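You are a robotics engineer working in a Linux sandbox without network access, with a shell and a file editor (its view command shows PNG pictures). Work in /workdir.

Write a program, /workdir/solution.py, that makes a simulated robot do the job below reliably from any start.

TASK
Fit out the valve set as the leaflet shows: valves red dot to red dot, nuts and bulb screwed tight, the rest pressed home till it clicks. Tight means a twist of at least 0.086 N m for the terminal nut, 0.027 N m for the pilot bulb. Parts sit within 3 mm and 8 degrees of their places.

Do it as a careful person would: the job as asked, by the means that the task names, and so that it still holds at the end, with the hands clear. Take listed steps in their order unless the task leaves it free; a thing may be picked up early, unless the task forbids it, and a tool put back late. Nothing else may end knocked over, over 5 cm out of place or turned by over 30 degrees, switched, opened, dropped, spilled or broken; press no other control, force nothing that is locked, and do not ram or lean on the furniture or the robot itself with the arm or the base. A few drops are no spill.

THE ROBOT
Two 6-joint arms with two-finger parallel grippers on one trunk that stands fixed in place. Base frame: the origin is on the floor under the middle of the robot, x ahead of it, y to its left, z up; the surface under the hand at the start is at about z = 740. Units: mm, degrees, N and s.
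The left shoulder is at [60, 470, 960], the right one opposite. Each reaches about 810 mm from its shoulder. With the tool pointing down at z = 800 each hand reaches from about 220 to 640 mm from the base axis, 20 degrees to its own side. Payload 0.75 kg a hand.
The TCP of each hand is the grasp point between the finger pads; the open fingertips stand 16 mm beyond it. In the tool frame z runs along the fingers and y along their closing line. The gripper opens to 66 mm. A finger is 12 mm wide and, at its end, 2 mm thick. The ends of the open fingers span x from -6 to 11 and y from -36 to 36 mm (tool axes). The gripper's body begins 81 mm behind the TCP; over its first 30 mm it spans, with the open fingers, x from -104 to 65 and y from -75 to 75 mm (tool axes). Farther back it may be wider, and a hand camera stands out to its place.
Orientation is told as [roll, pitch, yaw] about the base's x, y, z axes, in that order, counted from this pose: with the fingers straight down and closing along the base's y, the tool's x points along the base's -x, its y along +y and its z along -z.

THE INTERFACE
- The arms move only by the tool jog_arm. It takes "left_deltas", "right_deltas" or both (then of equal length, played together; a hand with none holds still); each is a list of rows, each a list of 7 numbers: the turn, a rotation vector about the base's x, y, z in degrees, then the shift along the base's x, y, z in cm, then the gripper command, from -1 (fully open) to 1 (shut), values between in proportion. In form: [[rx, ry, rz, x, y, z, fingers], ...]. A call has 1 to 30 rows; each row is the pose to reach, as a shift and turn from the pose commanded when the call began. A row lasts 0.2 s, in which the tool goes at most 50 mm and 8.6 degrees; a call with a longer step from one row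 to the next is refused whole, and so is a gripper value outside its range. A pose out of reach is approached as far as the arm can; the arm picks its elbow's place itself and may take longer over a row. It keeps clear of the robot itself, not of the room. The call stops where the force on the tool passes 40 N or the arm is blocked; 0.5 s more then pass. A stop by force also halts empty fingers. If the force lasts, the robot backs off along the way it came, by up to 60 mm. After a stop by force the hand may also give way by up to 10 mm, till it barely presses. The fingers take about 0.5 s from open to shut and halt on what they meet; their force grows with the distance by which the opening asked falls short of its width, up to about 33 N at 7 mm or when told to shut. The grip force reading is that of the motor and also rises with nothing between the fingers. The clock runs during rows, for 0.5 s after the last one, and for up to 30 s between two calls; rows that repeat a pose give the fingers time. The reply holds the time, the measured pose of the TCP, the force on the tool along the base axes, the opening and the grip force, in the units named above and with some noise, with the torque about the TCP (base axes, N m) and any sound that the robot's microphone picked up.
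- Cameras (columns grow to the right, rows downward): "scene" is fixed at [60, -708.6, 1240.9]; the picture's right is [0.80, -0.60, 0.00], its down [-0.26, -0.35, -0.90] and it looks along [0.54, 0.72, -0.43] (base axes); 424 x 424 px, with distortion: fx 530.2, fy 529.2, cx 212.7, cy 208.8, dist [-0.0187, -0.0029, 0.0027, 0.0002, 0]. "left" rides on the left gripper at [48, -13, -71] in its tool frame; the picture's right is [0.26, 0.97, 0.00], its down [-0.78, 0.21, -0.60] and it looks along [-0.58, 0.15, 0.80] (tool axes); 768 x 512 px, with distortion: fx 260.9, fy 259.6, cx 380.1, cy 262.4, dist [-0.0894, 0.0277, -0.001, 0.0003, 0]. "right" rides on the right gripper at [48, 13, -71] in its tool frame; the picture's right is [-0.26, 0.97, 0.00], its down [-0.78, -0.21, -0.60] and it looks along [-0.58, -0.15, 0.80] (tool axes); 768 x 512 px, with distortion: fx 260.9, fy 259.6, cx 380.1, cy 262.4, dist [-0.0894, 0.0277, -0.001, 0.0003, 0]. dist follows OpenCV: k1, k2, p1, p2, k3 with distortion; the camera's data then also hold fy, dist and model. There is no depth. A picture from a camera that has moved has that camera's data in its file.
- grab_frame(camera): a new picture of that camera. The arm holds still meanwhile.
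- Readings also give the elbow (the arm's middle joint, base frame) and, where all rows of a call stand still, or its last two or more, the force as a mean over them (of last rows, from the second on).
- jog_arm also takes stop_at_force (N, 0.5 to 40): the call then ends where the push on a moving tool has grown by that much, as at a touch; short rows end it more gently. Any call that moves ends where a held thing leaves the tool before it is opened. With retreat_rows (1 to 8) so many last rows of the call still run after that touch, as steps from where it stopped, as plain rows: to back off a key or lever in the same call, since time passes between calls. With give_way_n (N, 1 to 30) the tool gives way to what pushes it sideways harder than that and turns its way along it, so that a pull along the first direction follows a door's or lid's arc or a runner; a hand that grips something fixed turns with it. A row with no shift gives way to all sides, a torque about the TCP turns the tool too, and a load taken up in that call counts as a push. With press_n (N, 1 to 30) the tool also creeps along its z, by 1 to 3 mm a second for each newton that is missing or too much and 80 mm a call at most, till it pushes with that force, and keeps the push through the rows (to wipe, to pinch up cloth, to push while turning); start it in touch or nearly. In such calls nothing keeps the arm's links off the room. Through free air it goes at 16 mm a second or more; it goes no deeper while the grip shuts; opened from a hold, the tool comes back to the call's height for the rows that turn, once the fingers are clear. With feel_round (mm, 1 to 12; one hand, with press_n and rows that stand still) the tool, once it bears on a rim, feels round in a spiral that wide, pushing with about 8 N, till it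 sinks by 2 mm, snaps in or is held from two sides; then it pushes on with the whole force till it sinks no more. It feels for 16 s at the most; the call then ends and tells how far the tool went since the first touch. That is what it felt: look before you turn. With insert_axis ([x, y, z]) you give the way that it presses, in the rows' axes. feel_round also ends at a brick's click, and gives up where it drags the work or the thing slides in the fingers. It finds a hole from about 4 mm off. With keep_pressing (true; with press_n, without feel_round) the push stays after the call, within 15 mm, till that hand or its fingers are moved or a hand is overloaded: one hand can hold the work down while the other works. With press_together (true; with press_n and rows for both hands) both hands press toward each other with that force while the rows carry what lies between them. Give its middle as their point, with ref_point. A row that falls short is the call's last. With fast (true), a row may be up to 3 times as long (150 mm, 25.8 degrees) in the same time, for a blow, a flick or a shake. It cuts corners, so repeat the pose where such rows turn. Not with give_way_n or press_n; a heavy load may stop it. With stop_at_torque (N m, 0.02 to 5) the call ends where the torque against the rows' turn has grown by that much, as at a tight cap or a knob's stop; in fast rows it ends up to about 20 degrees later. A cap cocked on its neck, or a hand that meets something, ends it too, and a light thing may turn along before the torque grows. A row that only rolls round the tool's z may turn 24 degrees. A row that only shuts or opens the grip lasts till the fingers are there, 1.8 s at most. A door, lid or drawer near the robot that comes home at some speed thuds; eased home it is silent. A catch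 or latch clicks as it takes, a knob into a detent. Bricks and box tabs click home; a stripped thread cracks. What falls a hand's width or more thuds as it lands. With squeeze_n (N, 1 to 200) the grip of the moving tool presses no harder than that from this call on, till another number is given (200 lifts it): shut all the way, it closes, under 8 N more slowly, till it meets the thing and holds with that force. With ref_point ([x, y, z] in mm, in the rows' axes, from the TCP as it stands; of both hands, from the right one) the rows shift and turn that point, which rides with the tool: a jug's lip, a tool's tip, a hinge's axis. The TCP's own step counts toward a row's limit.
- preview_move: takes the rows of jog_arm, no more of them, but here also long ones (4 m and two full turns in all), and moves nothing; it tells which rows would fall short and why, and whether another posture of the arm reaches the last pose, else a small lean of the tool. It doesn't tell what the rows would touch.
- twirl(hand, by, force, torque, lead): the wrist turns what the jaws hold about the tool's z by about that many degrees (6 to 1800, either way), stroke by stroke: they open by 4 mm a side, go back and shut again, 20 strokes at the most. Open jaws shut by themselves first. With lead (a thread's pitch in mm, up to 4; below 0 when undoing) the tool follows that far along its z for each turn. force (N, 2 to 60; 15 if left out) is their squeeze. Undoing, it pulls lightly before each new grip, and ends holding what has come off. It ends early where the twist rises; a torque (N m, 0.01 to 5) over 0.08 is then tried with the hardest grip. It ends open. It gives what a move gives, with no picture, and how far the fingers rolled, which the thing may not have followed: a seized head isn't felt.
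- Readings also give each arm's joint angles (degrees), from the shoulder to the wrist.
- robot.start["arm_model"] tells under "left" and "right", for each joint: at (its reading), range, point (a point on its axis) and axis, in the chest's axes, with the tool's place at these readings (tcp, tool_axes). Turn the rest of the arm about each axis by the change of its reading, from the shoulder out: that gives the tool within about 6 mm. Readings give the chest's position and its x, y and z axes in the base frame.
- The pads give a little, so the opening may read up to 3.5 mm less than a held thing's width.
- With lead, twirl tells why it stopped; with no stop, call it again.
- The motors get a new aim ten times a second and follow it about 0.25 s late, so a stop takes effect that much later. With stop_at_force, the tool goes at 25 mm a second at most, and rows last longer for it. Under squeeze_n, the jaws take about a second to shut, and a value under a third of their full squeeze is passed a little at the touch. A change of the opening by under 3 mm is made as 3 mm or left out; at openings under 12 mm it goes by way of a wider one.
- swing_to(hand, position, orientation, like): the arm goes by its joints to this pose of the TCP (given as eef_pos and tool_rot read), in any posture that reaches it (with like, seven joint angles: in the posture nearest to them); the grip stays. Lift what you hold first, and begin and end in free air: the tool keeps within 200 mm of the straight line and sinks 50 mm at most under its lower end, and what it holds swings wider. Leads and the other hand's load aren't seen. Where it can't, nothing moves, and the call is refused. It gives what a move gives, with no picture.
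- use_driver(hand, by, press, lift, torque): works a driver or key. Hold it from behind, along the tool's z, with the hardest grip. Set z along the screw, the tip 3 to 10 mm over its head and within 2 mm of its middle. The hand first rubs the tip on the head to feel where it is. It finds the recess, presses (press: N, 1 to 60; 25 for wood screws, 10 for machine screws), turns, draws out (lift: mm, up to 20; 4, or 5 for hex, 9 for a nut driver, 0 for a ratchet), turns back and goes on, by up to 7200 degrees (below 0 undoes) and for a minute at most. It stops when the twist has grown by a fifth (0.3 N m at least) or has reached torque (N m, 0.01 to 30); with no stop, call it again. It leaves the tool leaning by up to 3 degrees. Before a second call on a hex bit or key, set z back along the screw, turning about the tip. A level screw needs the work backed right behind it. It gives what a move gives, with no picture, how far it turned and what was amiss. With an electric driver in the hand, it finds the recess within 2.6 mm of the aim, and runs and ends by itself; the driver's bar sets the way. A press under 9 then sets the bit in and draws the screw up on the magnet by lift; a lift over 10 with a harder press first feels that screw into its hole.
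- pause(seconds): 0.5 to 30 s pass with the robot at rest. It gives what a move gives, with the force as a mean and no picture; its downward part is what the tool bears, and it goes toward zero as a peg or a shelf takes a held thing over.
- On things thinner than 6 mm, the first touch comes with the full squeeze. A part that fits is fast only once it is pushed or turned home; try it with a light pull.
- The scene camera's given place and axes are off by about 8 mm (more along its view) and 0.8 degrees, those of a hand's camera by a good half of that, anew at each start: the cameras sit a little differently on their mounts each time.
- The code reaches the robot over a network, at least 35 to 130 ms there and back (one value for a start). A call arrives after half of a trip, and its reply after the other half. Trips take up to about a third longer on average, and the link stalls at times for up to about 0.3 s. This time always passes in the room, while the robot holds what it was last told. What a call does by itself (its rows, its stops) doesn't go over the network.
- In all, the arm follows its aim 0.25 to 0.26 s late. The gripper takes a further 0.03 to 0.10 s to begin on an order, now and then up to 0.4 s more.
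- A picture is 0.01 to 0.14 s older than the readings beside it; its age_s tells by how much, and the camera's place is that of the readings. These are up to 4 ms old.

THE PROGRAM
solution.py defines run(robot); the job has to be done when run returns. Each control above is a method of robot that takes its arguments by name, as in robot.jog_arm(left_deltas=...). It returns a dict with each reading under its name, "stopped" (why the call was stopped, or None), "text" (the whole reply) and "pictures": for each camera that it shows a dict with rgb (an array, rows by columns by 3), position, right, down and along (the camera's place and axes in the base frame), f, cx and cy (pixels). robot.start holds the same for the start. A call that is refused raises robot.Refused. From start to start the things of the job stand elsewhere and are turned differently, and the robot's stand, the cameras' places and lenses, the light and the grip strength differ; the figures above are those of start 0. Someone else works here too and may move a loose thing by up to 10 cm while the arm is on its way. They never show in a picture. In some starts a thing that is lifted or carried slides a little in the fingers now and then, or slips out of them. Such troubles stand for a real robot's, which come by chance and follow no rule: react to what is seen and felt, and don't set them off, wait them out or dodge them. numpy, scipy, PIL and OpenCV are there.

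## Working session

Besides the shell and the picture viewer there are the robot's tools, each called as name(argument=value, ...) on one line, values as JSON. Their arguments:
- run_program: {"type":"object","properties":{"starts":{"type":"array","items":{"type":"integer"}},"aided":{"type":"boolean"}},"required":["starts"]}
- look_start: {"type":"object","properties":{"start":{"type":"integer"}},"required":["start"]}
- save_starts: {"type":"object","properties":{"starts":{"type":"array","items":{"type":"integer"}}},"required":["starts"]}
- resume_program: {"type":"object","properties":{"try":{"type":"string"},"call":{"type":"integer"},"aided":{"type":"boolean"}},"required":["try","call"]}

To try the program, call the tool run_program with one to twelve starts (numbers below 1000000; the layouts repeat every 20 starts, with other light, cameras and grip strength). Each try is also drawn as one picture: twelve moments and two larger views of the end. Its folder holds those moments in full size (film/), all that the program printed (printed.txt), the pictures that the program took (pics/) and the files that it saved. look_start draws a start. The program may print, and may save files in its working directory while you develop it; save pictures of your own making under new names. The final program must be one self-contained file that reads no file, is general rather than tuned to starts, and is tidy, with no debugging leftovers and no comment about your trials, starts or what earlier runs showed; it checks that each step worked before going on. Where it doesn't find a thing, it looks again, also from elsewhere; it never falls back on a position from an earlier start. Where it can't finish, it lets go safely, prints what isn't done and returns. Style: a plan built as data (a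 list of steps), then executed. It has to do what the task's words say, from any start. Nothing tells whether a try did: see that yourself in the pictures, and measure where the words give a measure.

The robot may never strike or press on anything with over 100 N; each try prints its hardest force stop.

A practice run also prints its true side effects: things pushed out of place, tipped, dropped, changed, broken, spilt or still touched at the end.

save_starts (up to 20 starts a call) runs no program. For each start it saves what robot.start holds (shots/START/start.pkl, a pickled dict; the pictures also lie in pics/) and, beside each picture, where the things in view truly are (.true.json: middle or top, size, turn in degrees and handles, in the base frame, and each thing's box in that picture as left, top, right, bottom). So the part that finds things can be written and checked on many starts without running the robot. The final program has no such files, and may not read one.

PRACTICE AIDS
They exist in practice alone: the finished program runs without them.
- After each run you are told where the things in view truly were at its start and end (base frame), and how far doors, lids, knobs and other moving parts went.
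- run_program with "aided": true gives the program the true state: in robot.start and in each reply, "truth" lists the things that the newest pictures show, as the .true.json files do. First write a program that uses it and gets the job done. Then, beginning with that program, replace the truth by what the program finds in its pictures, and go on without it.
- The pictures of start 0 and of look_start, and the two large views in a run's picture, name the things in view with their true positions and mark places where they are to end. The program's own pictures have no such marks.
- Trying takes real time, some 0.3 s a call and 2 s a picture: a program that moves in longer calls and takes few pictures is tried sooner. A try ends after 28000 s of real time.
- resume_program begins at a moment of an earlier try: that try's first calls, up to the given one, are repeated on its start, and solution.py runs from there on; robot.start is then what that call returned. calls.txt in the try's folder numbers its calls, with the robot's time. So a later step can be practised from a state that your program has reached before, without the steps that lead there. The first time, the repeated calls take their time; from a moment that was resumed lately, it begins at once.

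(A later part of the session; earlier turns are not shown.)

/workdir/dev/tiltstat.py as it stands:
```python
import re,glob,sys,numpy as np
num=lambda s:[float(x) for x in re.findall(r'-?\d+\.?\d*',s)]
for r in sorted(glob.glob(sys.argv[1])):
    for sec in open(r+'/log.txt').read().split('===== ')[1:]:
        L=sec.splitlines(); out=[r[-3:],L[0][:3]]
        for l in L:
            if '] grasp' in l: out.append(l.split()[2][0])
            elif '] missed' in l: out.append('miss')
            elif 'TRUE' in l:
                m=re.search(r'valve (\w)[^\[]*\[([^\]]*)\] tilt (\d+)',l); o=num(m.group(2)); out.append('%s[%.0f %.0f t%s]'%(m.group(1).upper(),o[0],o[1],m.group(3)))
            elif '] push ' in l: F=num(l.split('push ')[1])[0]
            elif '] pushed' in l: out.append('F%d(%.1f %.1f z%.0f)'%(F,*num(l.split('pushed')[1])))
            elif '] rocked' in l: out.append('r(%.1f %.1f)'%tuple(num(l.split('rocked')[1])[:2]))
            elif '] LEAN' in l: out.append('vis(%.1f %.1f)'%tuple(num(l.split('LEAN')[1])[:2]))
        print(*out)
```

```bash
cd /workdir && cat src/80_fitter*
```

```text
# ----------------------------------------------------------------------------------------
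# The actions that a step of the plan is made of. Each one checks its own result and does
# only what is still wanting, so that a step can be begun again after a trouble.
# ----------------------------------------------------------------------------------------
ATTEMPTS, TOUCHES = 10, 15
GRIP_PUSHES, TOP_PUSHES = (10, 14, 18, 22, 26, 30), (12, 18, 24, 28, 32, 35, 37, 37, 39, 39, 42, 45)     # N


class Probing:
    """Where a hole may be, counted from where it is seen, after the touches that have missed it."""

    def __init__(self):
        self.places = np.indices((21, 21)).reshape(2, -1).T / 2 - 5
        self.chance = self.bell((0, 0), 0.9) + 0.04 * self.bell((0, 0), 2.2)

    def bell(self, middle, width):
        return np.exp(-0.5 * ((self.places - middle) ** 2).sum(1) / width ** 2)

    def missed(self, place):
        self.chance *= 1 - 0.8 * self.bell(place, 0.85)

    def best(self):
        return np.r_[max(self.places, key=lambda place: self.chance @ self.bell(place, 0.9)), 0]


class Fitter(Seeker):
    grasp = None                        # by which the held part was taken
    source = None                       # where it was taken from: its parent and its pose on that

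    def __init__(self, world, plan):
        super().__init__(world)
        self.plan = plan

    def seat(self, step):
        return self.world.pose(self.case) @ step.place

    def offset(self, step):
        """By how much the middle of the step's part is off its place."""
        part = self.world.parts[step.name]
        at, middle = inverse(self.seat(step)) @ self.world.pose(part), part.kind.top / 2 * UP
        note('STATE', at[:3, 3], 'tilt', at[:2, 2] / RAD, 'yaw', heading(at[:, 0]))
        return carry(at, middle) - middle

    def seated(self, step):
        """Whether the part stands free on or in its socket."""
        part, off = self.world.parts[step.name], self.offset(step)
        return (part.parent is self.case and norm(off[:2]) < 3.5 and off[2] < part.kind.caught + 1.5
                and angle_between(self.world.pose(part)[:3, 2], UP) < 12)

    def pick(self, part, grasp):
        world, arm, kind = self.world, grasp.arm, part.kind
        goal = lambda: world.pose(part) @ grasp.pick
        tallest = max(world.pose(p)[2, 3] + p.kind.top for p in world.parts.values() if p.parent is part.parent)
        self.use(arm)
        arm.open(kind.opening)
        self.travel(arm, above(goal(), max(26, tallest + 12 - carry(goal(), FINGERTIPS)[2])))
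        self.check_neighbours(arm, self.sight(arm, part), part)
        self.glide(arm, above(goal(), 16))
        self.sight(arm, part)
        if self.settle(arm, goal(), FINGERTIPS)[2] > 4.5:
            raise Trouble(f'the fingers did not get down beside the {part.name}')
        arm.open(0, squeeze_n=kind.squeeze)
        note('closed', arm.width)
        if not -4.5 < arm.width - kind.width < 1.5:
            part.mirages.append(world.pose(part)[:3, 3])
            raise Trouble(f'the fingers did not close on the {part.name}')
        self.grasp, self.source, self.depth_error = grasp, (part.parent, part.at), 0.0
        world.attach(part, arm)
        part.at = shifted(part.at, (0, -carry(part.at, kind.top / 2 * UP)[1], 0)) @ grasp.pick @ inverse(grasp.place)
        arm.held = part
        self.rise(arm, 28)
        world.sounds.clear()
        self.look_at_held(arm, self.source[0] or self.case)

    def lower(self, arm, stand, place, entry, caught):
        """Lowers the held part to a pose on a stand or the table, feeling for the hole; tells whether it went in."""
        world, part, probing, drift, rim = self.world, arm.held, Probing(), np.zeros(3), entry + 1
        there = lambda: world.pose(stand) @ place if stand else place
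        goal = lambda shift: self.planner.within_reach(arm, shifted(there(), shift) @ inverse(part.at), part.at[:3, 3])
        self.travel(arm, above(there(), entry + 28) @ inverse(part.at))
        self.look_at_held(arm, stand or self.case)
        for count in range(TOUCHES):
            probe = probing.best()
            self.glide(arm, goal(probe + (entry + 9) * UP - drift))
            if count % 3 == 0:
                self.look_at_held(arm, stand or self.case)
            landing = probe
            for aimed in (*np.arange(entry + 5.5, 0.5, -3.5), -1.5):
                self.glide(arm, goal(probe + aimed * UP - drift))
                foot = (world.pose(part) - there())[:3, 3]
                note('FOOT', aimed, foot, 'probe', probe[:2], 'drift', drift)
                if aimed > entry:
                    landing = foot
                    drift = np.clip(drift + 0.6 * (foot - probe - aimed * UP) * [1, 1, 0], -3, 3)
                elif foot[2] > aimed + 2.6:
                    break
            if foot[2] < caught + rim - entry - 1 and norm(foot[:2]) < 6:
                return True
            note('missed', foot)
            probing.missed((landing + foot)[:2] / 2)
            rim += 0.5 * np.clip(foot[2] - rim, 0, 3)
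        return False

    def let_go(self, arm, parent, at):
        part, arm.held = arm.held, None
        self.world.attach(part, parent, at)
        arm.relax()
        arm.open(part.kind.opening)

    def set_down(self, arm, stand, place):
        """Sets the held part down on the table or back where it came from."""
        part, depth = arm.held, arm.held.kind.sunk if stand else 0
        went_in = self.lower(arm, stand, place, depth + 1, max(3.5, depth - 4))
        at = self.world.pose(stand) @ place if stand else place
        self.let_go(arm, stand, shifted(at, (self.world.pose(part) - at)[:3, 3] * [1, 1, 0]))
        part.lost = not went_in
        self.rise(arm, 35)

    def put_back(self, arm):
        parent, at = self.source
        self.set_down(arm, parent, at @ self.grasp.pick @ inverse(self.grasp.place))

    def find(self, step):
        store = self.world.pose(self.world.stands[step.stand]) @ pose(step.store)
        return self.seek(self.world.parts[step.name], [self.seat(step), store])

    def fetch(self, step):
        """Takes the part up so that it can be fitted, standing it on the table once if that is easier."""
        part, planner = self.world.parts[step.name], self.planner
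        if part.lost and not self.find(step):
            raise Trouble(f'the {part.name} was not found')
        if self.arm.held or self.seated(step) and not part.stuck:
            return
        part.home = part.stuck = False
        grasp = planner.grasp(part, self.world.pose(part), self.seat(step))
        if part.kind.stands and (grasp is None or grasp.cost > 8 and part.parent):
            bound = grasp.cost - 3 if grasp else 60
            detour = planner.by_way_of_table(part, self.world.pose(part), self.seat(step), bound)
            if detour:
                note('via table', detour[0].arm.side, detour[0].cost)
                self.pick(part, detour[0])
                self.set_down(detour[0].arm, None, detour[1])
                grasp = planner.grasp(part, self.world.pose(part), self.seat(step))
        if grasp is None:
            raise Trouble(f'the {part.name} is out of reach')
        note('grasp', grasp.arm.side, grasp.cost, -np.arcsin(grasp.place[2, 0]) / RAD, grasp.stroke)
        self.pick(part, grasp)

    def insert(self, step):
        """Lowers the part into its socket or onto its post, as far as it goes freely."""
        if self.arm.held and not self.lower(self.arm, self.case, step.place, step.kind.entry, step.kind.caught):
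            raise BadGrip(f'the {step.name} does not go in')

    def lay(self, step):
        if self.arm.held:
            self.let_go(self.arm, self.case, self.seat(step))
            self.rise(self.arm, 30)

    def push(self, arm, tool, point, forces):
        """Pushes down until it clicks or that point of the tool sinks past its place; steers a tipping part back."""
        steer = np.zeros(3)
        for force in forces:
            off = carry(self.world.tool(arm), point) - carry(tool, point)
            note('push', force, off[2], off[:2], 'steer', steer[:2], arm.force)
            if self.world.clicked() or off[2] < -4:
                break
            steer = steer - 0.5 * (off - np.clip(off, -0.7, 0.7)) * [1, 1, 0]
            steer *= 4 / max(4, norm(steer))
            if arm.bear_down(self.world.joints(arm, above(tool, off[2] - 0.5)), point, steer - force * UP):
                break
        note('pushed', carry(self.world.tool(arm), point) - carry(tool, point))
        arm.relax()

    def press(self, step):
        """Presses the part home till it clicks: in the grip, or else with the fingertips from above."""
        part, arm, kind = self.world.parts[step.name], self.arm, step.kind
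        if arm.held:
            tool = self.planner.within_reach(arm, self.seat(step) @ inverse(part.at), part.at[:3, 3])
            self.push(arm, tool, carry(part.at, (kind.tips + kind.bite) * UP), GRIP_PUSHES)
            if not self.world.clicked():
                self.look_at_held(arm, self.case)
                if self.offset(step)[2] > kind.caught:
                    raise Trouble(f'the {part.name} is not in its socket')
            self.let_go(arm, self.case, self.seat(step) if self.world.clicked() else self.world.pose(part))
            self.rise(arm, 30)
        if not self.world.clicked():
            self.press_from_above(step)
        part.home, part.stuck = self.world.clicked(), not self.world.clicked()
        if part.stuck:
            raise Trouble(f'the {part.name} does not click home')

    def press_from_above(self, step):
        part = self.world.parts[step.name]
        arm, opening, tool, point = self.planner.fingertips_on(part, self.seat(step))
        self.use(arm)
        self.travel(arm, above(self.seat(step) @ tool, 28))
        arm.open(opening)
        at = self.seen_seated(step, (0.7, 0.7, 1.5, 2.5, 2.5, 2))
        self.world.attach(part, self.case, self.seat(step) @ at)
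        tool, top = self.seat(step) @ tool, part.kind.top * UP
        landing = shifted(tool, (carry(self.world.pose(part), top) - carry(self.seat(step), top)) * [1, 1, 0])
        note('landing', (landing - tool)[:2, 3], twist_between(pose(), at))
        self.settle(arm, above(landing, part.kind.caught + 3), point)
        for height in np.arange(part.kind.caught - 1, -2, -3):
            self.glide(arm, above(landing, height))
            reached = (carry(self.world.tool(arm), point) - carry(tool, point))[2]
            if reached > height + 2:
                break
        if reached < part.kind.caught + 2.5:
            self.push(arm, tool, point, TOP_PUSHES)
        self.rise(arm, 30)

    def seen_seated(self, step, doubts):
        """Where the part is seen to sit, in the frame of its seat."""
        part = self.world.parts[step.name]
        picture = self.look(self.arm, self.case, without=part)
        support, at = self.fit_part(self.arm, picture, part, self.world.pose(part), [np.diag(doubts)])
        at = inverse(self.seat(step)) @ at
        note('SEATED', twist_between(pose(), at))
        if support < 0.2 or norm(at[:2, 3]) > 4:
            raise Trouble(f'the {part.name} is not seen in its place')
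        return at

    def confirm(self, step):
        self.seen_seated(step, (0.7, 0.7, 1.5, 1, 1, 1.5))

    def seen_off_middle(self, step):
        """By how much the middle of a part that is home is seen to lean away from its place."""
        at = self.seen_seated(step, (0.5, 0.5, 0.3, 3, 3, 1.5))
        self.world.attach(self.world.parts[step.name], self.case, self.seat(step) @ at)
        note('LEAN', self.offset(step))
        return norm(self.offset(step)[:2])

    def rock_upright(self, step):
        """Grips a leaning part and, bearing down on it, eases the gripped point over the middle of its socket."""
        self.reach_round(step)
        world, arm, gripped = self.world, self.arm, (step.kind.tips + step.kind.bite) * UP
        point = carry(inverse(world.tool(arm)) @ world.pose(world.parts[step.name]), gripped) * [1, 0, 1]
        arm.open(0, squeeze_n=step.kind.squeeze)
        off = lambda: (carry(world.tool(arm), point) - carry(self.seat(step), gripped)) * [1, 1, 0]
        upright, steer = world.joints(arm, shifted(world.tool(arm), -off())), np.zeros(3)
        for _ in range(8):
            note('rock', off()[:2], 'steer', steer[:2], arm.force)
            if norm(off()) < 0.5 or arm.bear_down(upright, point, steer - 12 * UP):
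                break
            steer = steer - 2 * off() / max(1, norm(off()))
            steer *= 9 / max(9, norm(steer))
        arm.relax()
        note('rocked', off()[:2])
        arm.open(step.kind.opening)
        self.rise(arm, 30)

    def straighten(self, step):
        """A valve that is home can still rock in its socket; sets it upright if it is seen to lean."""
        for _ in range(3):
            if self.seen_off_middle(step) < 1.2:
                return
            self.rock_upright(step)
        if self.seen_off_middle(step) > 2.3:
            raise Trouble(f'the {step.name} leans')

    def stroke(self, step, squeeze):
        """Turns the part clockwise with that squeeze, or the bare fingers with none; returns the twist at the end."""
        arm, grasp, kind = self.arm, self.grasp, step.kind
        if squeeze:
            arm.open(0, squeeze_n=squeeze)
            if arm.width < kind.width - 5:
                raise Trouble(f'the fingers did not close on the {step.name}')
        self.swivel(arm, self.seat(step), grasp.place, -grasp.stroke, push=1.5, rest=0)
        twist = arm.twist_about(self.seat(step)[:3, 3] + (arm.told - self.world.tool(arm))[:3, 3])
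        note('stroke', squeeze, 'twist', twist, 'tz', arm.torque[2], 'w', arm.width)
        if squeeze:
            arm.open(kind.opening)
        self.swivel(arm, self.seat(step), grasp.place, 0)
        return twist

    def reach_round(self, step):
        """Brings the open fingers round a part that stands in its place; a held one is started on its thread."""
        part, seat = self.world.parts[step.name], self.seat(step)
        if self.arm.held:
            self.swivel(self.arm, above(seat, self.offset(step)[2]), inverse(part.at), -self.grasp.stroke, push=4)
            self.let_go(self.arm, self.case, above(seat, self.offset(step)[2]))
            self.swivel(self.arm, seat, self.grasp.place, 0)
            return
        self.grasp = self.planner.grasp(part, seat, seat)
        if self.grasp is None:
            raise Trouble(f'the {part.name} is out of reach')
        self.use(self.grasp.arm)
        self.arm.open(part.kind.opening)
        self.travel(self.arm, above(seat @ self.grasp.place, 30))
        self.look(self.arm, self.case, without=part)
        self.settle(self.arm, self.seat(step) @ self.grasp.place, FINGERTIPS)

    def screw(self, step):
        """Screws the part down stroke by stroke, until the twist has stayed over the tight mark three times."""
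        part, kind = self.world.parts[step.name], step.kind
        if part.home:
            return
        self.reach_round(step)
        idle, twists = np.mean([self.stroke(step, 0) for _ in range(3)]), []
        for count in range(int(kind.turning / self.grasp.stroke) + 8):
            if count % 2 == 0 or twists:
                height = self.seen_seated(step, (0.5, 0.5, 2, 1.5, 1.5, 1.5))[2, 3]
                self.world.attach(part, self.case, above(self.seat(step), height))
                note('HEIGHT', count, height, 'idle', idle)
            firm = height < 1.5 and (twists or count % 3 == 0)
            twist = self.stroke(step, kind.last_squeeze if firm else kind.squeeze) - idle
            twists = twists + [twist * bool(firm)] if twist > 0.045 and height < 1.5 else []
            part.home = len(twists) >= 3 and min(twists[-3:]) > 0 and np.mean(twists[-3:]) > kind.twist + 0.01
            if part.home:
                note('tight', count, np.array(twists))
                break
        self.rise(self.arm, 30)
        if not part.home:
            raise Trouble(f'the {part.name} does not come tight')

    def get_clear(self):
        """Lets go of what the hand grips without carrying it, and lifts the hand."""
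        arm = self.arm
        arm.relax()
        for part in self.world.parts.values():
            if part.parent is arm and part is not arm.held:
                at = self.world.pose(part)
                self.world.attach(part, None, above(at, TABLE - at[2, 3]))
        if not arm.held and arm.fingers == 1:
            arm.open(arm.width + 10)
        if self.world.tool(arm)[2, 3] < 930:
            self.rise(arm, 35)

    def recover(self, step, trouble):
        """Clears the hand after a trouble, and has the parts looked for whose places are in doubt."""
        self.get_clear()
        if self.arm.held and isinstance(trouble, BadGrip):
            self.put_back(self.arm)
        if not self.arm.held:
            self.world.parts[step.name].lost = not self.world.parts[step.name].stuck
            for other in self.plan:
                part = self.world.parts[other.name]
                if other is not step and part.lost and part.searches == 0:
                    self.find(other)

    def carry_out(self, step):
        trouble = None
        self.world.sounds.clear()
        for _ in range(ATTEMPTS):
            try:
                if trouble:
                    self.recover(step, trouble)
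                for action in step.actions:
                    getattr(self, action)(step)
                return
            except SETBACKS as new:
                trouble = new
                print(f'{step.name}: {trouble}')
                note('TROUBLE', trouble)
        raise trouble

    def withdraw(self):
        """Puts down what is still held, and takes both hands away from the work."""
        for _ in range(3):
            try:
                self.get_clear()
                if self.arm.held:
                    self.put_back(self.arm)
                for arm in self.world.arms.values():
                    self.stand_by(arm)
                return
            except SETBACKS as trouble:
                print(f'withdrawing: {trouble}')
```

run_program(starts=[507,513,512,509,504,505,510,515], aided=true)

```text
start 507: the program ran to its end; ended at 275 s after 251 calls; force stops 0; side effects: none; picture: runs/027_start507/film.png
truly, at the start (base frame, mm): valve set case middle [562.0, 6.0, 777.0], turned -89.0 degrees; copper strap middle [523.0, -273.0, 760.0], turned -75.0 degrees; silvered valve middle [541.0, 249.0, 791.0], turned -66.0 degrees; silvered valve middle [658.0, 301.0, 791.0], turned -66.0 degrees; silvered valve middle [483.0, 222.0, 791.0], turned -66.0 degrees; blue valve middle [599.0, 275.0, 791.0], turned -66.0 degrees; red coil middle [615.0, 345.0, 787.0], turned -66.0 degrees; green coil middle [478.0, 284.0, 787.0], turned -66.0 degrees; yellow coil middle [546.0, 315.0, 787.0], turned -66.0 degrees; plug-in condenser middle [586.0, -315.0, 773.0], turned -75.0 degrees; resistor cartridge middle [571.0, -260.0, 754.0], turned -75.0 degrees; tuning wheel middle [632.0, -239.0, 758.0], turned -75.0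 degrees; tuning wheel middle [648.0, -297.0, 758.0], turned -75.0 degrees; small knob middle [483.0, -279.0, 756.0], turned -75.0 degrees; small knob middle [499.0, -337.0, 756.0], turned -75.0 degrees; terminal nut middle [444.0, -290.0, 753.0], turned -75.0 degrees
truly, at the end (base frame, mm): valve set case middle [562.0, 6.0, 777.0], turned -89.0 degrees; copper strap middle [523.0, -273.0, 760.0], turned -75.0 degrees; silvered valve middle [623.0, 44.0, 837.0], turned -89.0 degrees; silvered valve middle [622.0, 116.0, 837.0], turned -89.0 degrees; silvered valve middle [624.0, -29.0, 837.0], turned -90.0 degrees; blue valve middle [626.0, -101.0, 837.0], turned -88.0 degrees; red coil middle [614.0, 347.0, 787.0], turned -66.0 degrees; green coil middle [477.0, 285.0, 787.0], turned -66.0 degrees; yellow coil middle [546.0, 316.0, 787.0], turned -66.0 degrees; plug-in condenser middle [586.0, -315.0, 773.0], turned -75.0 degrees; resistor cartridge middle [571.0, -260.0, 754.0], turned -75.0 degrees; tuning wheel middle [632.0, -239.0, 758.0], turned -75.0 degrees; tuning wheel middle [648.0, -297.0, 758.0], turned -75.0 degrees; small knob middle [483.0, -279.0, 756.0], turned -75.0 degrees; small knob middle [499.0, -337.0, 756.0], turned -75.0 degrees; terminal nut middle [444.0, -290.0, 753.0], turned -75.0 degrees
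cpu 18 calls 250

start 513: the program ran to its end; ended at 237 s after 218 calls; force stops 0; side effects: none; picture: runs/027_start513/film.png
truly, at the start (base frame, mm): valve set case middle [524.0, 8.0, 777.0], turned -87.0 degrees; copper strap middle [447.0, -240.0, 760.0], turned -99.0 degrees; silvered valve middle [399.0, 235.0, 791.0], turned -91.0 degrees; silvered valve middle [527.0, 234.0, 791.0], turned -91.0 degrees; silvered valve middle [335.0, 235.0, 791.0], turned -91.0 degrees; blue valve middle [463.0, 234.0, 791.0], turned -91.0 degrees; red coil middle [506.0, 292.0, 787.0], turned -91.0 degrees; green coil middle [356.0, 293.0, 787.0], turned -91.0 degrees; yellow coil middle [431.0, 292.0, 787.0], turned -91.0 degrees; plug-in condenser middle [488.0, -305.0, 773.0], turned -99.0 degrees; resistor cartridge middle [496.0, -248.0, 754.0], turned -99.0 degrees; tuning wheel middle [560.0, -253.0, 758.0], turned -99.0 degrees; tuning wheel middle [551.0, -313.0, 758.0], turned -99.0 degrees; small knob middle [408.0, -230.0, 756.0], turned -99.0 degrees; small knob middle [399.0, -290.0, 756.0], turned -99.0 degrees; terminal nut middle [368.0, -224.0, 753.0], turned -99.0 degrees
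truly, at the end (base frame, mm): valve set case middle [524.0, 8.0, 777.0], turned -87.0 degrees; copper strap middle [447.0, -240.0, 760.0], turned -99.0 degrees; silvered valve middle [584.0, 49.0, 837.0], turned -85.0 degrees; silvered valve middle [579.0, 120.0, 837.0], turned -87.0 degrees; silvered valve middle [587.0, -24.0, 837.0], turned -87.0 degrees; blue valve middle [592.0, -96.0, 837.0], turned -87.0 degrees; red coil middle [506.0, 292.0, 787.0], turned -90.0 degrees; green coil middle [356.0, 293.0, 787.0], turned -90.0 degrees; yellow coil middle [431.0, 293.0, 787.0], turned -90.0 degrees; plug-in condenser middle [488.0, -305.0, 773.0], turned -99.0 degrees; resistor cartridge middle [496.0, -248.0, 754.0], turned -99.0 degrees; tuning wheel middle [560.0, -253.0, 758.0], turned -99.0 degrees; tuning wheel middle [551.0, -313.0, 758.0], turned -99.0 degrees; small knob middle [408.0, -230.0, 756.0], turned -99.0 degrees; small knob middle [399.0, -290.0, 756.0], turned -99.0 degrees; terminal nut middle [368.0, -224.0, 753.0], turned -99.0 degrees
cpu 17 calls 217

start 512: the program ran to its end; ended at 248 s after 228 calls; force stops 0; side effects: none; picture: runs/027_start512/film.png
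truly, at the start (base frame, mm): valve set case middle [557.0, 2.0, 777.0], turned -92.0 degrees; copper strap middle [471.0, -245.0, 760.0], turned -86.0 degrees; silvered valve middle [457.0, 229.0, 791.0], turned -78.0 degrees; silvered valve middle [582.0, 256.0, 791.0], turned -78.0 degrees; silvered valve middle [395.0, 215.0, 791.0], turned -78.0 degrees; blue valve middle [520.0, 242.0, 791.0], turned -78.0 degrees; red coil middle [549.0, 308.0, 787.0], turned -78.0 degrees; green coil middle [403.0, 276.0, 787.0], turned -78.0 degrees; yellow coil middle [476.0, 292.0, 787.0], turned -78.0 degrees; plug-in condenser middle [524.0, -300.0, 773.0], turned -86.0 degrees; resistor cartridge middle [520.0, -242.0, 754.0], turned -86.0 degrees; tuning wheel middle [584.0, -234.0, 758.0], turned -86.0 degrees; tuning wheel middle [588.0, -294.0, 758.0], turned -86.0 degrees; small knob middle [431.0, -244.0, 756.0], turned -86.0 degrees; small knob middle [434.0, -304.0, 756.0], turned -86.0 degrees; terminal nut middle [390.0, -246.0, 753.0], turned -86.0 degrees
truly, at the end (base frame, mm): valve set case middle [557.0, 2.0, 777.0], turned -92.0 degrees; copper strap middle [471.0, -245.0, 760.0], turned -86.0 degrees; silvered valve middle [620.0, 36.0, 837.0], turned -90.0 degrees; silvered valve middle [622.0, 108.0, 837.0], turned -92.0 degrees; silvered valve middle [618.0, -36.0, 837.0], turned -91.0 degrees; blue valve middle [616.0, -107.0, 837.0], turned -91.0 degrees; red coil middle [549.0, 309.0, 787.0], turned -78.0 degrees; green coil middle [402.0, 277.0, 787.0], turned -78.0 degrees; yellow coil middle [476.0, 293.0, 787.0], turned -78.0 degrees; plug-in condenser middle [524.0, -300.0, 773.0], turned -86.0 degrees; resistor cartridge middle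 [520.0, -242.0, 754.0], turned -86.0 degrees; tuning wheel middle [584.0, -234.0, 758.0], turned -86.0 degrees; tuning wheel middle [588.0, -294.0, 758.0], turned -86.0 degrees; small knob middle [431.0, -244.0, 756.0], turned -86.0 degrees; small knob middle [434.0, -304.0, 756.0], turned -86.0 degrees; terminal nut middle [390.0, -246.0, 753.0], turned -86.0 degrees
cpu 16 calls 227

start 509: the program ran to its end; ended at 233 s after 211 calls; force stops 0; side effects: none; picture: runs/027_start509/film.png
truly, at the start (base frame, mm): valve set case middle [498.0, -2.0, 777.0], turned -87.0 degrees; copper strap middle [526.0, -263.0, 760.0], turned -114.0 degrees; silvered valve middle [492.0, 274.0, 791.0], turned -99.0 degrees; silvered valve middle [618.0, 253.0, 791.0], turned -99.0 degrees; silvered valve middle [428.0, 284.0, 791.0], turned -99.0 degrees; blue valve middle [555.0, 263.0, 791.0], turned -99.0 degrees; red coil middle [606.0, 314.0, 787.0], turned -99.0 degrees; green coil middle [458.0, 338.0, 787.0], turned -99.0 degrees; yellow coil middle [532.0, 326.0, 787.0], turned -99.0 degrees; plug-in condenser middle [548.0, -337.0, 773.0], turned -114.0 degrees; resistor cartridge middle [571.0, -284.0, 754.0], turned -114.0 degrees; tuning wheel middle [632.0, -306.0, 758.0], turned -114.0 degrees; tuning wheel middle [607.0, -361.0, 758.0], turned -114.0 degrees; small knob middle [491.0, -243.0, 756.0], turned -114.0 degrees; small knob middle [467.0, -298.0, 756.0], turned -114.0 degrees; terminal nut middle [454.0, -226.0, 753.0], turned -114.0 degrees
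truly, at the end (base frame, mm): valve set case middle [498.0, -2.0, 777.0], turned -87.0 degrees; copper strap middle [526.0, -263.0, 760.0], turned -114.0 degrees; silvered valve middle [557.0, 38.0, 837.0], turned -87.0 degrees; silvered valve middle [553.0, 109.0, 837.0], turned -88.0 degrees; silvered valve middle [562.0, -34.0, 837.0], turned -85.0 degrees; blue valve middle [566.0, -106.0, 837.0], turned -87.0 degrees; red coil middle [606.0, 314.0, 787.0], turned -99.0 degrees; green coil middle [458.0, 338.0, 787.0], turned -99.0 degrees; yellow coil middle [532.0, 326.0, 787.0], turned -99.0 degrees; plug-in condenser middle [548.0, -337.0, 773.0], turned -114.0 degrees; resistor cartridge middle [571.0, -284.0, 754.0], turned -114.0 degrees; tuning wheel middle [632.0, -306.0, 758.0], turned -114.0 degrees; tuning wheel middle [607.0, -361.0, 758.0], turned -114.0 degrees; small knob middle [491.0, -243.0, 756.0], turned -114.0 degrees; small knob middle [467.0, -298.0, 756.0], turned -114.0 degrees; terminal nut middle [454.0, -226.0, 753.0], turned -114.0 degrees
cpu 16 calls 210

start 504: the program ran to its end; ended at 186 s after 167 calls; force stops 0; side effects: none; picture: runs/027_start504/film.png
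truly, at the start (base frame, mm): valve set case middle [483.0, -5.0, 777.0], turned -97.0 degrees; copper strap middle [559.0, -269.0, 760.0], turned -78.0 degrees; silvered valve middle [527.0, 233.0, 791.0], turned -74.0 degrees; silvered valve middle [650.0, 269.0, 791.0], turned -74.0 degrees; silvered valve middle [466.0, 215.0, 791.0], turned -74.0 degrees; blue valve middle [589.0, 251.0, 791.0], turned -74.0 degrees; red coil middle [614.0, 318.0, 787.0], turned -74.0 degrees; green coil middle [470.0, 277.0, 787.0], turned -74.0 degrees; yellow coil middle [542.0, 298.0, 787.0], turned -74.0 degrees; plug-in condenser middle [620.0, -315.0, 773.0], turned -78.0 degrees; resistor cartridge middle [608.0, -259.0, 754.0], turned -78.0 degrees; tuning wheel middle [670.0, -241.0, 758.0], turned -78.0 degrees; tuning wheel middle [682.0, -300.0, 758.0], turned -78.0 degrees; small knob middle [519.0, -273.0, 756.0], turned -78.0 degrees; small knob middle [532.0, -332.0, 756.0], turned -78.0 degrees; terminal nut middle [479.0, -281.0, 753.0], turned -78.0 degrees
truly, at the end (base frame, mm): valve set case middle [483.0, -5.0, 777.0], turned -97.0 degrees; copper strap middle [559.0, -269.0, 760.0], turned -78.0 degrees; silvered valve middle [548.0, 24.0, 837.0], turned -97.0 degrees; silvered valve middle [557.0, 95.0, 837.0], turned -97.0 degrees; silvered valve middle [539.0, -48.0, 837.0], turned -97.0 degrees; blue valve middle [530.0, -121.0, 837.0], turned -98.0 degrees; red coil middle [614.0, 320.0, 787.0], turned -74.0 degrees; green coil middle [469.0, 279.0, 787.0], turned -74.0 degrees; yellow coil middle [542.0, 299.0, 787.0], turned -74.0 degrees; plug-in condenser middle [620.0, -315.0, 773.0], turned -78.0 degrees; resistor cartridge middle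 [608.0, -259.0, 754.0], turned -78.0 degrees; tuning wheel middle [670.0, -241.0, 758.0], turned -78.0 degrees; tuning wheel middle [682.0, -300.0, 758.0], turned -78.0 degrees; small knob middle [519.0, -273.0, 756.0], turned -78.0 degrees; small knob middle [532.0, -332.0, 756.0], turned -78.0 degrees; terminal nut middle [479.0, -281.0, 753.0], turned -78.0 degrees
cpu 13 calls 166

start 505: the program ran to its end; ended at 249 s after 219 calls; force stops 0; side effects: none; picture: runs/027_start505/film.png
truly, at the start (base frame, mm): valve set case middle [501.0, 2.0, 777.0], turned -90.0 degrees; copper strap middle [574.0, -264.0, 760.0], turned -92.0 degrees; silvered valve middle [464.0, 279.0, 791.0], turned -111.0 degrees; silvered valve middle [584.0, 234.0, 791.0], turned -111.0 degrees; silvered valve middle [404.0, 302.0, 791.0], turned -111.0 degrees; blue valve middle [524.0, 257.0, 791.0], turned -111.0 degrees; red coil middle [585.0, 296.0, 787.0], turned -111.0 degrees; green coil middle [445.0, 349.0, 787.0], turned -111.0 degrees; yellow coil middle [515.0, 322.0, 787.0], turned -111.0 degrees; plug-in condenser middle [622.0, -324.0, 773.0], turned -92.0 degrees; resistor cartridge middle [623.0, -266.0, 754.0], turned -92.0 degrees; tuning wheel middle [688.0, -264.0, 758.0], turned -92.0 degrees; tuning wheel middle [686.0, -324.0, 758.0], turned -92.0 degrees; small knob middle [534.0, -259.0, 756.0], turned -92.0 degrees; small knob middle [532.0, -319.0, 756.0], turned -92.0 degrees; terminal nut middle [493.0, -258.0, 753.0], turned -92.0 degrees
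truly, at the end (base frame, mm): valve set case middle [501.0, 2.0, 777.0], turned -90.0 degrees; copper strap middle [574.0, -264.0, 760.0], turned -92.0 degrees; silvered valve middle [563.0, 39.0, 837.0], turned -90.0 degrees; silvered valve middle [562.0, 111.0, 837.0], turned -90.0 degrees; silvered valve middle [563.0, -33.0, 837.0], turned -90.0 degrees; blue valve middle [563.0, -106.0, 837.0], turned -89.0 degrees; red coil middle [585.0, 296.0, 787.0], turned -111.0 degrees; green coil middle [445.0, 349.0, 787.0], turned -111.0 degrees; yellow coil middle [515.0, 322.0, 787.0], turned -111.0 degrees; plug-in condenser middle [622.0, -324.0, 773.0], turned -92.0 degrees; resistor cartridge middle [623.0, -266.0, 754.0], turned -92.0 degrees; tuning wheel middle [688.0, -264.0, 758.0], turned -92.0 degrees; tuning wheel middle [686.0, -324.0, 758.0], turned -92.0 degrees; small knob middle [534.0, -259.0, 756.0], turned -92.0 degrees; small knob middle [532.0, -319.0, 756.0], turned -92.0 degrees; terminal nut middle [493.0, -258.0, 753.0], turned -92.0 degrees
cpu 15 calls 218

start 510: the program ran to its end; ended at 207 s after 189 calls; force stops 0; side effects: none; picture: runs/027_start510/film.png
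truly, at the start (base frame, mm): valve set case middle [533.0, -1.0, 777.0], turned -79.0 degrees; copper strap middle [479.0, -254.0, 760.0], turned -110.0 degrees; silvered valve middle [458.0, 261.0, 791.0], turned -90.0 degrees; silvered valve middle [586.0, 260.0, 791.0], turned -90.0 degrees; silvered valve middle [394.0, 261.0, 791.0], turned -90.0 degrees; blue valve middle [522.0, 261.0, 791.0], turned -90.0 degrees; red coil middle [565.0, 318.0, 787.0], turned -90.0 degrees; green coil middle [415.0, 319.0, 787.0], turned -90.0 degrees; yellow coil middle [490.0, 319.0, 787.0], turned -90.0 degrees; plug-in condenser middle [507.0, -326.0, 773.0], turned -110.0 degrees; resistor cartridge middle [526.0, -271.0, 754.0], turned -110.0 degrees; tuning wheel middle [588.0, -289.0, 758.0], turned -110.0 degrees; tuning wheel middle [568.0, -345.0, 758.0], turned -110.0 degrees; small knob middle [443.0, -237.0, 756.0], turned -110.0 degrees; small knob middle [423.0, -294.0, 756.0], turned -110.0 degrees; terminal nut middle [404.0, -223.0, 753.0], turned -110.0 degrees
truly, at the end (base frame, mm): valve set case middle [533.0, -1.0, 777.0], turned -79.0 degrees; copper strap middle [479.0, -254.0, 760.0], turned -110.0 degrees; silvered valve middle [586.0, 47.0, 837.0], turned -78.0 degrees; silvered valve middle [572.0, 117.0, 837.0], turned -79.0 degrees; silvered valve middle [600.0, -24.0, 837.0], turned -79.0 degrees; blue valve middle [616.0, -95.0, 837.0], turned -78.0 degrees; red coil middle [565.0, 319.0, 787.0], turned -90.0 degrees; green coil middle [415.0, 320.0, 787.0], turned -90.0 degrees; yellow coil middle [490.0, 319.0, 787.0], turned -90.0 degrees; plug-in condenser middle [507.0, -326.0, 773.0], turned -110.0 degrees; resistor cartridge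 middle [526.0, -271.0, 754.0], turned -110.0 degrees; tuning wheel middle [588.0, -289.0, 758.0], turned -110.0 degrees; tuning wheel middle [568.0, -345.0, 758.0], turned -110.0 degrees; small knob middle [443.0, -237.0, 756.0], turned -110.0 degrees; small knob middle [423.0, -294.0, 756.0], turned -110.0 degrees; terminal nut middle [404.0, -223.0, 753.0], turned -110.0 degrees
cpu 15 calls 189

start 515: the program ran to its end; ended at 225 s after 207 calls; force stops 0; side effects: none; picture: runs/027_start515/film.png
truly, at the start (base frame, mm): valve set case middle [558.0, 8.0, 777.0], turned -86.0 degrees; copper strap middle [552.0, -248.0, 760.0], turned -107.0 degrees; silvered valve middle [470.0, 266.0, 791.0], turned -106.0 degrees; silvered valve middle [593.0, 232.0, 791.0], turned -106.0 degrees; silvered valve middle [408.0, 283.0, 791.0], turned -106.0 degrees; blue valve middle [531.0, 249.0, 791.0], turned -106.0 degrees; red coil middle [588.0, 293.0, 787.0], turned -106.0 degrees; green coil middle [444.0, 334.0, 787.0], turned -106.0 degrees; yellow coil middle [516.0, 313.0, 787.0], turned -106.0 degrees; plug-in condenser middle [584.0, -318.0, 773.0], turned -107.0 degrees; resistor cartridge middle [600.0, -262.0, 754.0], turned -107.0 degrees; tuning wheel middle [663.0, -277.0, 758.0], turned -107.0 degrees; tuning wheel middle [646.0, -334.0, 758.0], turned -107.0 degrees; small knob middle [515.0, -233.0, 756.0], turned -107.0 degrees; small knob middle [498.0, -290.0, 756.0], turned -107.0 degrees; terminal nut middle [476.0, -221.0, 753.0], turned -107.0 degrees
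truly, at the end (base frame, mm): valve set case middle [558.0, 8.0, 777.0], turned -86.0 degrees; copper strap middle [552.0, -248.0, 760.0], turned -107.0 degrees; silvered valve middle [617.0, 48.0, 837.0], turned -86.0 degrees; silvered valve middle [612.0, 120.0, 837.0], turned -85.0 degrees; silvered valve middle [621.0, -25.0, 837.0], turned -87.0 degrees; blue valve middle [626.0, -96.0, 837.0], turned -86.0 degrees; red coil middle [588.0, 293.0, 787.0], turned -106.0 degrees; green coil middle [444.0, 334.0, 787.0], turned -106.0 degrees; yellow coil middle [516.0, 314.0, 787.0], turned -106.0 degrees; plug-in condenser middle [584.0, -318.0, 773.0], turned -107.0 degrees; resistor cartridge middle [600.0, -262.0, 754.0], turned -107.0 degrees; tuning wheel middle [663.0, -277.0, 758.0], turned -107.0 degrees; tuning wheel middle [646.0, -334.0, 758.0], turned -107.0 degrees; small knob middle [515.0, -233.0, 756.0], turned -107.0 degrees; small knob middle [498.0, -290.0, 756.0], turned -107.0 degrees; terminal nut middle [476.0, -221.0, 753.0], turned -107.0 degrees
cpu 16 calls 206
```

```bash
cd /workdir && python dev/tiltstat.py 'runs/027_*'; grep -h -B3 -A14 'rock ' runs/027_*/log.txt | grep -v 'call\|jog' | head -120
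```

```text
504 thi l F30(-0.7 1.5 z1) vis(-0.3 -0.7) T[-0 -1 t1]
504 sec l F22(-0.0 0.7 z0) vis(-0.3 -0.5) T[-1 -1 t1]
504 blu r F30(-2.4 -2.5 z-8) vis(0.8 -0.5) T[1 -1 t3]
504 fir l F26(0.0 0.5 z0) vis(0.1 -0.1) T[-0 -1 t0]
505 thi l F30(-0.5 1.4 z-0) vis(-0.8 -0.4) T[-1 -0 t1]
505 sec l F26(-0.8 2.4 z0) vis(-1.4 -0.7) T[-2 -1 t2] r(0.1 0.3) vis(-0.3 -0.2) T[-1 -0 t0]
505 blu r F26(1.9 -3.9 z-3) vis(1.5 1.8) T[2 1 t4] r(-1.6 1.4) vis(-1.0 -0.8) T[-1 -2 t2] r(0.3 0.1) vis(-0.1 0.4) T[0 -0 t1]
505 fir l F22(-0.5 0.8 z-0) vis(-0.2 -0.4) T[-1 -1 t1]
507 thi r F26(-2.7 0.4 z0) vis(-0.5 -1.6) T[-1 -2 t3] r(-0.1 0.1) vis(0.3 -0.4) T[0 -1 t1]
507 sec l F26(-1.1 0.3 z0) vis(-0.4 -0.3) T[-1 -1 t1]
507 blu r F30(1.3 -5.8 z-0) vis(2.5 1.5) T[2 1 t5] r(0.2 -0.1) vis(0.2 -0.5) T[0 -0 t1]
507 fir l F30(-1.6 1.4 z-0) vis(-1.3 -1.4) T[-2 -2 t3] r(-0.3 0.4) vis(-0.9 -1.0) T[-1 -1 t1] r(-0.1 0.5) vis(-0.4 -0.3) T[-1 -0 t0]
509 thi l F30(-3.1 -1.1 z-0) vis(0.7 -1.7) T[0 -2 t3] r(0.2 0.3) vis(-0.2 -0.1) T[-1 0 t0]
509 sec l F26(-0.4 1.1 z0) vis(-0.4 -0.5) T[-1 -1 t1]
509 blu r miss F26(-0.3 -0.5 z-0) vis(-0.4 0.0) T[-1 0 t0]
509 fir l F30(-2.6 2.1 z-6) vis(-1.1 -1.8) T[-2 -3 t4] r(0.1 -0.2) vis(-0.1 -0.4) T[0 -1 t1]
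510 thi r F30(-1.1 -1.2 z1) vis(0.1 -0.4) T[-1 -1 t1]
510 sec l F30(-1.1 1.6 z1) vis(-0.7 -0.5) T[-1 -1 t1]
510 blu r F26(0.4 -1.2 z0) vis(0.5 0.1) T[0 1 t1]
510 fir l F22(0.6 0.4 z-1) vis(-0.1 -0.1) T[-0 -1 t0]
512 thi r F30(-0.8 -0.8 z1) vis(0.2 -0.1) T[-0 0 t1]
512 sec l F26(-2.5 -0.4 z0) vis(0.5 -1.4) T[-0 -1 t3] r(0.2 -0.9) vis(0.5 -0.3) T[-0 -0 t1]
512 blu r F22(-0.4 -0.9 z1) vis(0.1 0.0) T[-1 1 t0]
512 fir l F30(-3.5 2.7 z-10) vis(-0.4 -1.4) T[-1 -2 t2] r(-0.2 -0.2) vis(0.1 -0.5) T[-0 -1 t1]
513 thi l F30(-0.8 -0.6 z-1) vis(0.6 1.0) T[-1 0 t0] r(-0.0 -0.4) vis(0.2 -0.6) T[-1 -1 t1]
513 sec l F30(0.9 1.9 z-1) vis(-0.8 0.2) T[-2 -0 t2]
513 blu r F30(1.6 -4.5 z2) F28(-2.8 0.1 z0) vis(-0.7 -2.2) T[-1 -1 t2] r(-0.1 -0.3) vis(-0.1 -0.7) T[-1 0 t1]
513 fir l F26(-0.6 0.5 z-1) vis(-0.5 -0.6) T[-1 -1 t1]
515 thi r F26(-1.6 -0.8 z0) vis(0.5 -0.6) T[1 -2 t2]
515 sec l F22(-0.3 1.1 z0) vis(-0.1 0.0) T[0 -1 t0]
515 blu r F30(-1.0 -0.5 z0) vis(0.2 -0.5) T[0 -2 t0]
515 fir l F26(-1.8 2.2 z-5) vis(-1.2 -1.8) T[-1 -2 t4] r(0.2 -0.3) vis(0.1 -0.4) T[0 -1 t0]
  [87] glide err [0.17 0.33 0.26] rot [0.22 0.07 0.06] q [-39.86  49.6   54.34  -3.33  45.19   3.5 ] e [ 0.26  0.71 -0.05  0.31  0.51 -0.4 ]
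  [88] rock [-1.44  1.55] steer [0. 0.] [-1.1  0.9  4.3]
  [89] rock [-0.55  0.96] steer [ 0.99 -1.74] [-4.2  2.7 14.7]
  [90] rock [-0.05  0.45] steer [ 1.1  -2.64] [-3.2  5.4 13.1]
  [91] rocked [0.14 0.35]
  [93] glide err [-1.48  0.75 -0.91] rot [ 0.19  0.13 -0.29] q [-39.81  48.36  51.03  -3.51  50.16   3.74] e [ 0.    2.12  1.45 -0.21 -0.13  0.58]
  [94] track case sup 0.63 n 600 [ 0.02  0.12 -0.03  0.06  0.02  0.03]
  [94] part second valve sup 0.60 n 134 score 22.04 [-0.07 -0.04  0.12 -0.75  1.59 -0.68]
  [94] SEATED [ 0.28 -0.14  0.89  0.06 -0.75 -0.31]
  [94] STATE [ 0.28 -0.14  0.89] tilt [-0.75 -0.06] yaw -0.31
  [94] LEAN [-0.27 -0.18  0.89]
  [94] STATE [ 0.28 -0.14  0.89] tilt [-0.75 -0.06] yaw -0.31
  [95] TRUE second valve true [-1.  -0.2 60. ] tilt 0 c [563.0, 39.0, 837.0] [793.0, 880.0] case [501.0, 2.0] -90.00
  [95] ===== blue valve
  [95] STATE [-361.96  -37.58  -44.46] tilt [0. 0.] yaw -20.90
--
  [157] glide err [-0.23 -1.44 -0.99] rot [-0.11  0.17 -0.11] q [35.39 47.16 55.59  0.34 57.86  9.52] e [-0.37  0.53  1.15  0.09  0.11 -0.21]
  [158] rock [ 1.63 -0.45] steer [0. 0.] [-4.6 -3.5  1.3]
  [159] rock [ 1.75 -0.51] steer [-1.92  0.56] [ 4.8  3.  14.4]
  [160] rock [ 1.36 -0.74] steer [-3.68  1.51] [-2.4 -2.9 12.6]
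  [161] rock [ 0.7  -0.88] steer [-4.93  3.07] [ 0.7 -3.3 14.2]
  [162] rock [ 0.6  -0.88] steer [-6.06  4.72] [ 6.7 -0.5 15.5]
  [163] rock [-1.71  1.4 ] steer [-4.51  3.45] [ 5.  -5.3 12.7]
  [164] rock [-1.71  1.46] steer [-2.99  2.16] [-0.2 -5.4 12.7]
  [165] rock [-1.52  1.42] steer [-1.53  0.79] [ 7.2 -0.5 14.7]
  [167] rocked [-1.64  1.41]
  [169] glide err [-1.1 -1.4 -1.2] rot [-0.29  0.2   0.03] q [35.8  45.41 53.58  0.04 62.    9.43] e [-0.01  2.14  1.32 -0.17  0.    0.19]
  [170] track case sup 0.57 n 778 [ 0.18  0.2  -0.23  0.06  0.01 -0.  ]
  [170] part blue valve sup 0.55 n 147 score 21.14 [ 0.58  0.42 -0.31  3.98 -4.18  0.17]
  [170] SEATED [-0.29  0.74 -0.01  2.07 -0.96  1.47]
  [170] STATE [-0.29  0.74 -0.01] tilt [-0.93 -2.08] yaw 1.45
  [170] LEAN [-0.97 -0.78 -0.04]
  [170] STATE [-0.29  0.74 -0.01] tilt [-0.93 -2.08] yaw 1.45
  [171] TRUE blue valve true [-1.  -2.2 60. ] tilt 2 c [561.0, -105.0, 837.0] [792.0, 882.0] case [501.0, 2.0] -90.00
--
  [177] glide err [ 0.34 -0.57  0.89] rot [ 0.17 -0.09 -0.19] q [35.41 47.   55.62  0.34 57.62  9.62] e [-0.2   0.39  0.48  0.08 -0.09 -0.09]
  [178] rock [-0.46 -0.91] steer [0. 0.] [-4.8 -2.4  2.9]
  [179] rock [-0.35 -0.82] steer [0.69 1.64] [-3.3 -3.3 13.8]
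  [180] rock [-0.05 -0.66] steer [0.79 2.96] [-4.5 -5.1 14. ]
  [181] rock [0.36 0.04] steer [0.06 2.88] [ 0.6 -1.6 13.9]
  [182] rocked [0.27 0.13]
  [184] glide err [-0.78 -0.62 -1.1 ] rot [-0.31  0.36 -0.04] q [35.55 46.21 51.4   0.09 63.65  9.55] e [ 0.02  2.46  0.67 -0.12  0.47  0.26]
  [185] track case sup 0.57 n 757 [-0.1   0.05  0.18 -0.03  0.   -0.02]
  [185] part blue valve sup 0.55 n 142 score 22.68 [ 0.01 -0.1  -0.38 -1.68  1.2   0.05]
  [185] SEATED [-0.27  0.66 -0.4   0.36  0.22  1.53]
  [185] STATE [-0.27  0.66 -0.4 ] tilt [ 0.22 -0.36] yaw 1.53
  [185] LEAN [-0.11  0.4  -0.4 ]
  [185] STATE [-0.27  0.66 -0.4 ] tilt [ 0.22 -0.36] yaw 1.53
  [186] TRUE blue valve true [ 0.  -0.2 60. ] tilt 1 c [563.0, -106.0, 837.0] [793.0, 881.0] case [501.0, 2.0] -90.00
  [186] ===== first valve
  [186] STATE [-122.8    22.8   -44.81] tilt [0. 0.] yaw -21.00
--
  [75] glide err [-0.6  -0.13 -0.87] rot [-0.19  0.37  0.02] q [ 40.27  55.58  50.23 -15.09  28.23  16.62] e [ 0.22  0.77  0.    0.5   0.63 -0.59]
  [76] rock [-1.29 -0.76] steer [0. 0.] [-0.7 -0.3  3.1]
  [77] rock [ 0.22 -0.16] steer [-0.45  0.31] [-5.2 -4.5 14.8]
  [78] rocked [-0.15  0.09]
  [80] glide err [-0.46  0.25 -1.08] rot [-0.23  0.5  -0.01] q [ 40.27  54.63  46.01 -12.98  34.18  14.12] e [ 0.03  2.81  0.19  0.34  0.84 -0.1 ]
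  [81] track case sup 0.63 n 343 [-0.12 -0.03  0.18 -0.1  -0.02  0.03]
  [81] part third valve sup 0.57 n 160 score 22.71 [-0.13 -0.22 -0.04 -1.87  1.24  0.11]
  [81] SEATED [-0.02  0.24  0.9   0.88  0.4  -0.78]
  [81] STATE [-0.02  0.24  0.9 ] tilt [ 0.39 -0.89] yaw -0.78
  [81] LEAN [ 0.26 -0.41  0.89]
  [81] STATE [-0.02  0.24  0.9 ] tilt [ 0.39 -0.89] yaw -0.78
  [82] TRUE third valve true [ 0.08 -0.82 60.  ] tilt 1 c [624.0, -29.0, 837.0] [793.0, 881.0] case [562.0, 6.0] -89.00
  [82] ===== second valve
  [82] STATE [-206.93  -77.84  -45.29] tilt [0. 0.] yaw 22.94
--
  [177] glide err [0.12 0.61 0.66] rot [-0.14  0.07 -0.19] q [34.24 50.62 54.18 -4.66 39.68  3.26] e [-0.16  0.79 -0.25 -0.28  0.59  0.22]
  [178] rock [ 0.32 -0.32] steer [0. 0.] [1.5 1.3 4.7]
  [179] rocked [ 0.22 -0.05]
  [181] glide err [-0.01 -0.26  0.31] rot [-0.25  0.3  -0.01] q [34.11 48.97 51.24 -4.05 44.6   2.64] e [ 0.07  2.6   0.27 -0.1   0.75  0.19]
  [182] track case sup 0.53 n 589 [ 0.05  0.17 -0.13  0.08 -0.02  0.02]
  [182] part blue valve sup 0.54 n 175 score 23.53 [ 0.32 -0.11  0.35  2.45 -3.62 -0.1 ]
  [182] SEATED [-0.14 -0.07  1.42  0.54  0.52  0.99]
  [182] STATE [-0.14 -0.07  1.42] tilt [ 0.52 -0.53] yaw 1.00
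  [182] LEAN [ 0.24 -0.46  1.42]
  [182] STATE [-0.14 -0.07  1.42] tilt [ 0.52 -0.53] yaw 1.00
  [183] TRUE blue valve true [ 0.1  -0.08 60.  ] tilt 1 c [626.0, -101.0, 837.0] [794.0, 881.0] case [562.0, 6.0] -89.00
  [183] ===== first valve
  [183] STATE [-184.96   40.66  -45.75] tilt [0. 0.] yaw 22.83
--
  [220] glide err [-1.39  0.9  -2.68] rot [ 0.39  0.64 -0.1 ] q [-31.79  49.49  54.8   -0.17  44.86  -3.9 ] e [ 0.14  0.85  0.29 -0.23  0.8   0.45]
  [221] rock [-1.31  1.23] steer [0. 0.] [ 0.1 -1.1  2.4]
  [222] rock [-0.99  0.91] steer [ 1.47 -1.35] [-3.7  2.1 12.2]
  [223] rock [-0.16  0.3 ] steer [ 1.79 -1.95] [ 1.8  0.  15.6]
  [224] rocked [-0.27  0.4 ]
  [226] glide err [-0.77  0.81 -1.66] rot [ 0.35  0.4  -0.06] q [-31.76  48.44  51.1    0.01  50.    -3.47] e [ 0.04  2.53  0.73  0.1   0.47 -0.11]
  [227] track case sup 0.54 n 728 [ 0.05  0.25 -0.07  0.02 -0.1  -0.  ]
  [227] part first valve sup 0.64 n 134 score 24.70 [-0.11 -0.19  0.42 -0.87  0.82  0.1 ]
  [227] SEATED [-0.04 -0.01  1.36  1.32 -1.12 -0.14]
  [227] STATE [-0.04 -0.01  1.36] tilt [-1.13 -1.32] yaw -0.16
  [227] LEAN [-0.87 -0.97  1.34]
  [227] STATE [-0.04 -0.01  1.36] tilt [-1.13 -1.32] yaw -0.16
  [228] TRUE first valve true [-0.95 -1.29 60.  ] tilt 1 c [621.0, 116.0, 837.0] [793.0, 881.0] case [562.0, 6.0] -89.00
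--
  [234] glide err [-0.39 -0.31  1.5 ] rot [ 0.11  0.27 -0.1 ] q [-31.79  49.34  54.44  -0.32  44.87  -3.84] e [ 0.11  0.66 -0.23 -0.26  0.83  0.42]
  [235] rock [-1.6   0.26] steer [0. 0.] [ 3.2 -2.1  6. ]
  [236] rock [-0.18 -0.86] steer [0.35 1.73] [-4.1  2.  14.6]
  [237] rock [ 0.02 -0.76] steer [0.31 3.25] [-3.2 -1.  14.5]
  [238] rock [ 0.03 -0.66] steer [0.26 4.56] [ 2.2 -4.8 14.1]
  [239] rock [-0.28  0.78] steer [0.82 3.01] [-3.1 -2.1 13.2]
  [240] rock [-0.27  0.78] steer [1.37 1.44] [-3.1 -1.1 13.3]
  [241] rock [0.12 0.53] steer [1.13 0.38] [ 2.4 -3.  15.6]
  [242] rock [0.14 0.39] steer [ 0.85 -0.39] [ 4.2 -3.3 15.3]
  [243] rocked [-0.06  0.51]
  [245] glide err [-1.13  0.81 -0.37] rot [ 0.19  0.23 -0.18] q [-31.68  47.92  51.5   -0.4   49.54  -3.22] e [ 0.05  2.2   1.16 -0.03  0.13  0.06]
  [246] track case sup 0.56 n 736 [ 0.09 -0.19 -0.26  0.   -0.08 -0.  ]
  [246] part first valve sup 0.66 n 136 score 26.06 [ 0.05 -0.21 -0.15 -1.25  0.55 -0.02]
  [246] SEATED [ 0.01 -0.21  1.2   0.07 -0.57 -0.17]
  [246] STATE [ 0.01 -0.21  1.2 ] tilt [-0.57 -0.06] yaw -0.17
  [246] LEAN [-0.41 -0.26  1.2 ]
  [246] STATE [ 0.01 -0.21  1.2 ] tilt [-0.57 -0.06] yaw -0.17
  [247] TRUE first valve true [-0.94 -0.29 60.  ] tilt 0 c [622.0, 116.0, 837.0] [793.0, 880.0] case [562.0, 6.0] -89.00
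--
  [56] glide err [0.06 0.08 1.07] rot [-0.12  0.12  0.12] q [40.44 49.6  54.36  4.23 44.   -8.69] e [-0.29  0.7  -0.19  0.11  0.64  0.07]
  [57] rock [-1.71 -1.74] steer [0. 0.] [ 0.1 -0.9  4.3]
  [58] rock [-1.16 -1.35] steer [1.3  1.52] [-2.6 -2.9 15. ]
  [59] rock [-0.51 -0.45] steer [2.31 2.43] [-3.  -4.  12.7]
  [60] rock [0.37 0.28] steer [1.58 1.87] [ 0.   0.1 12.5]
  [61] rocked [0.24 0.27]
```

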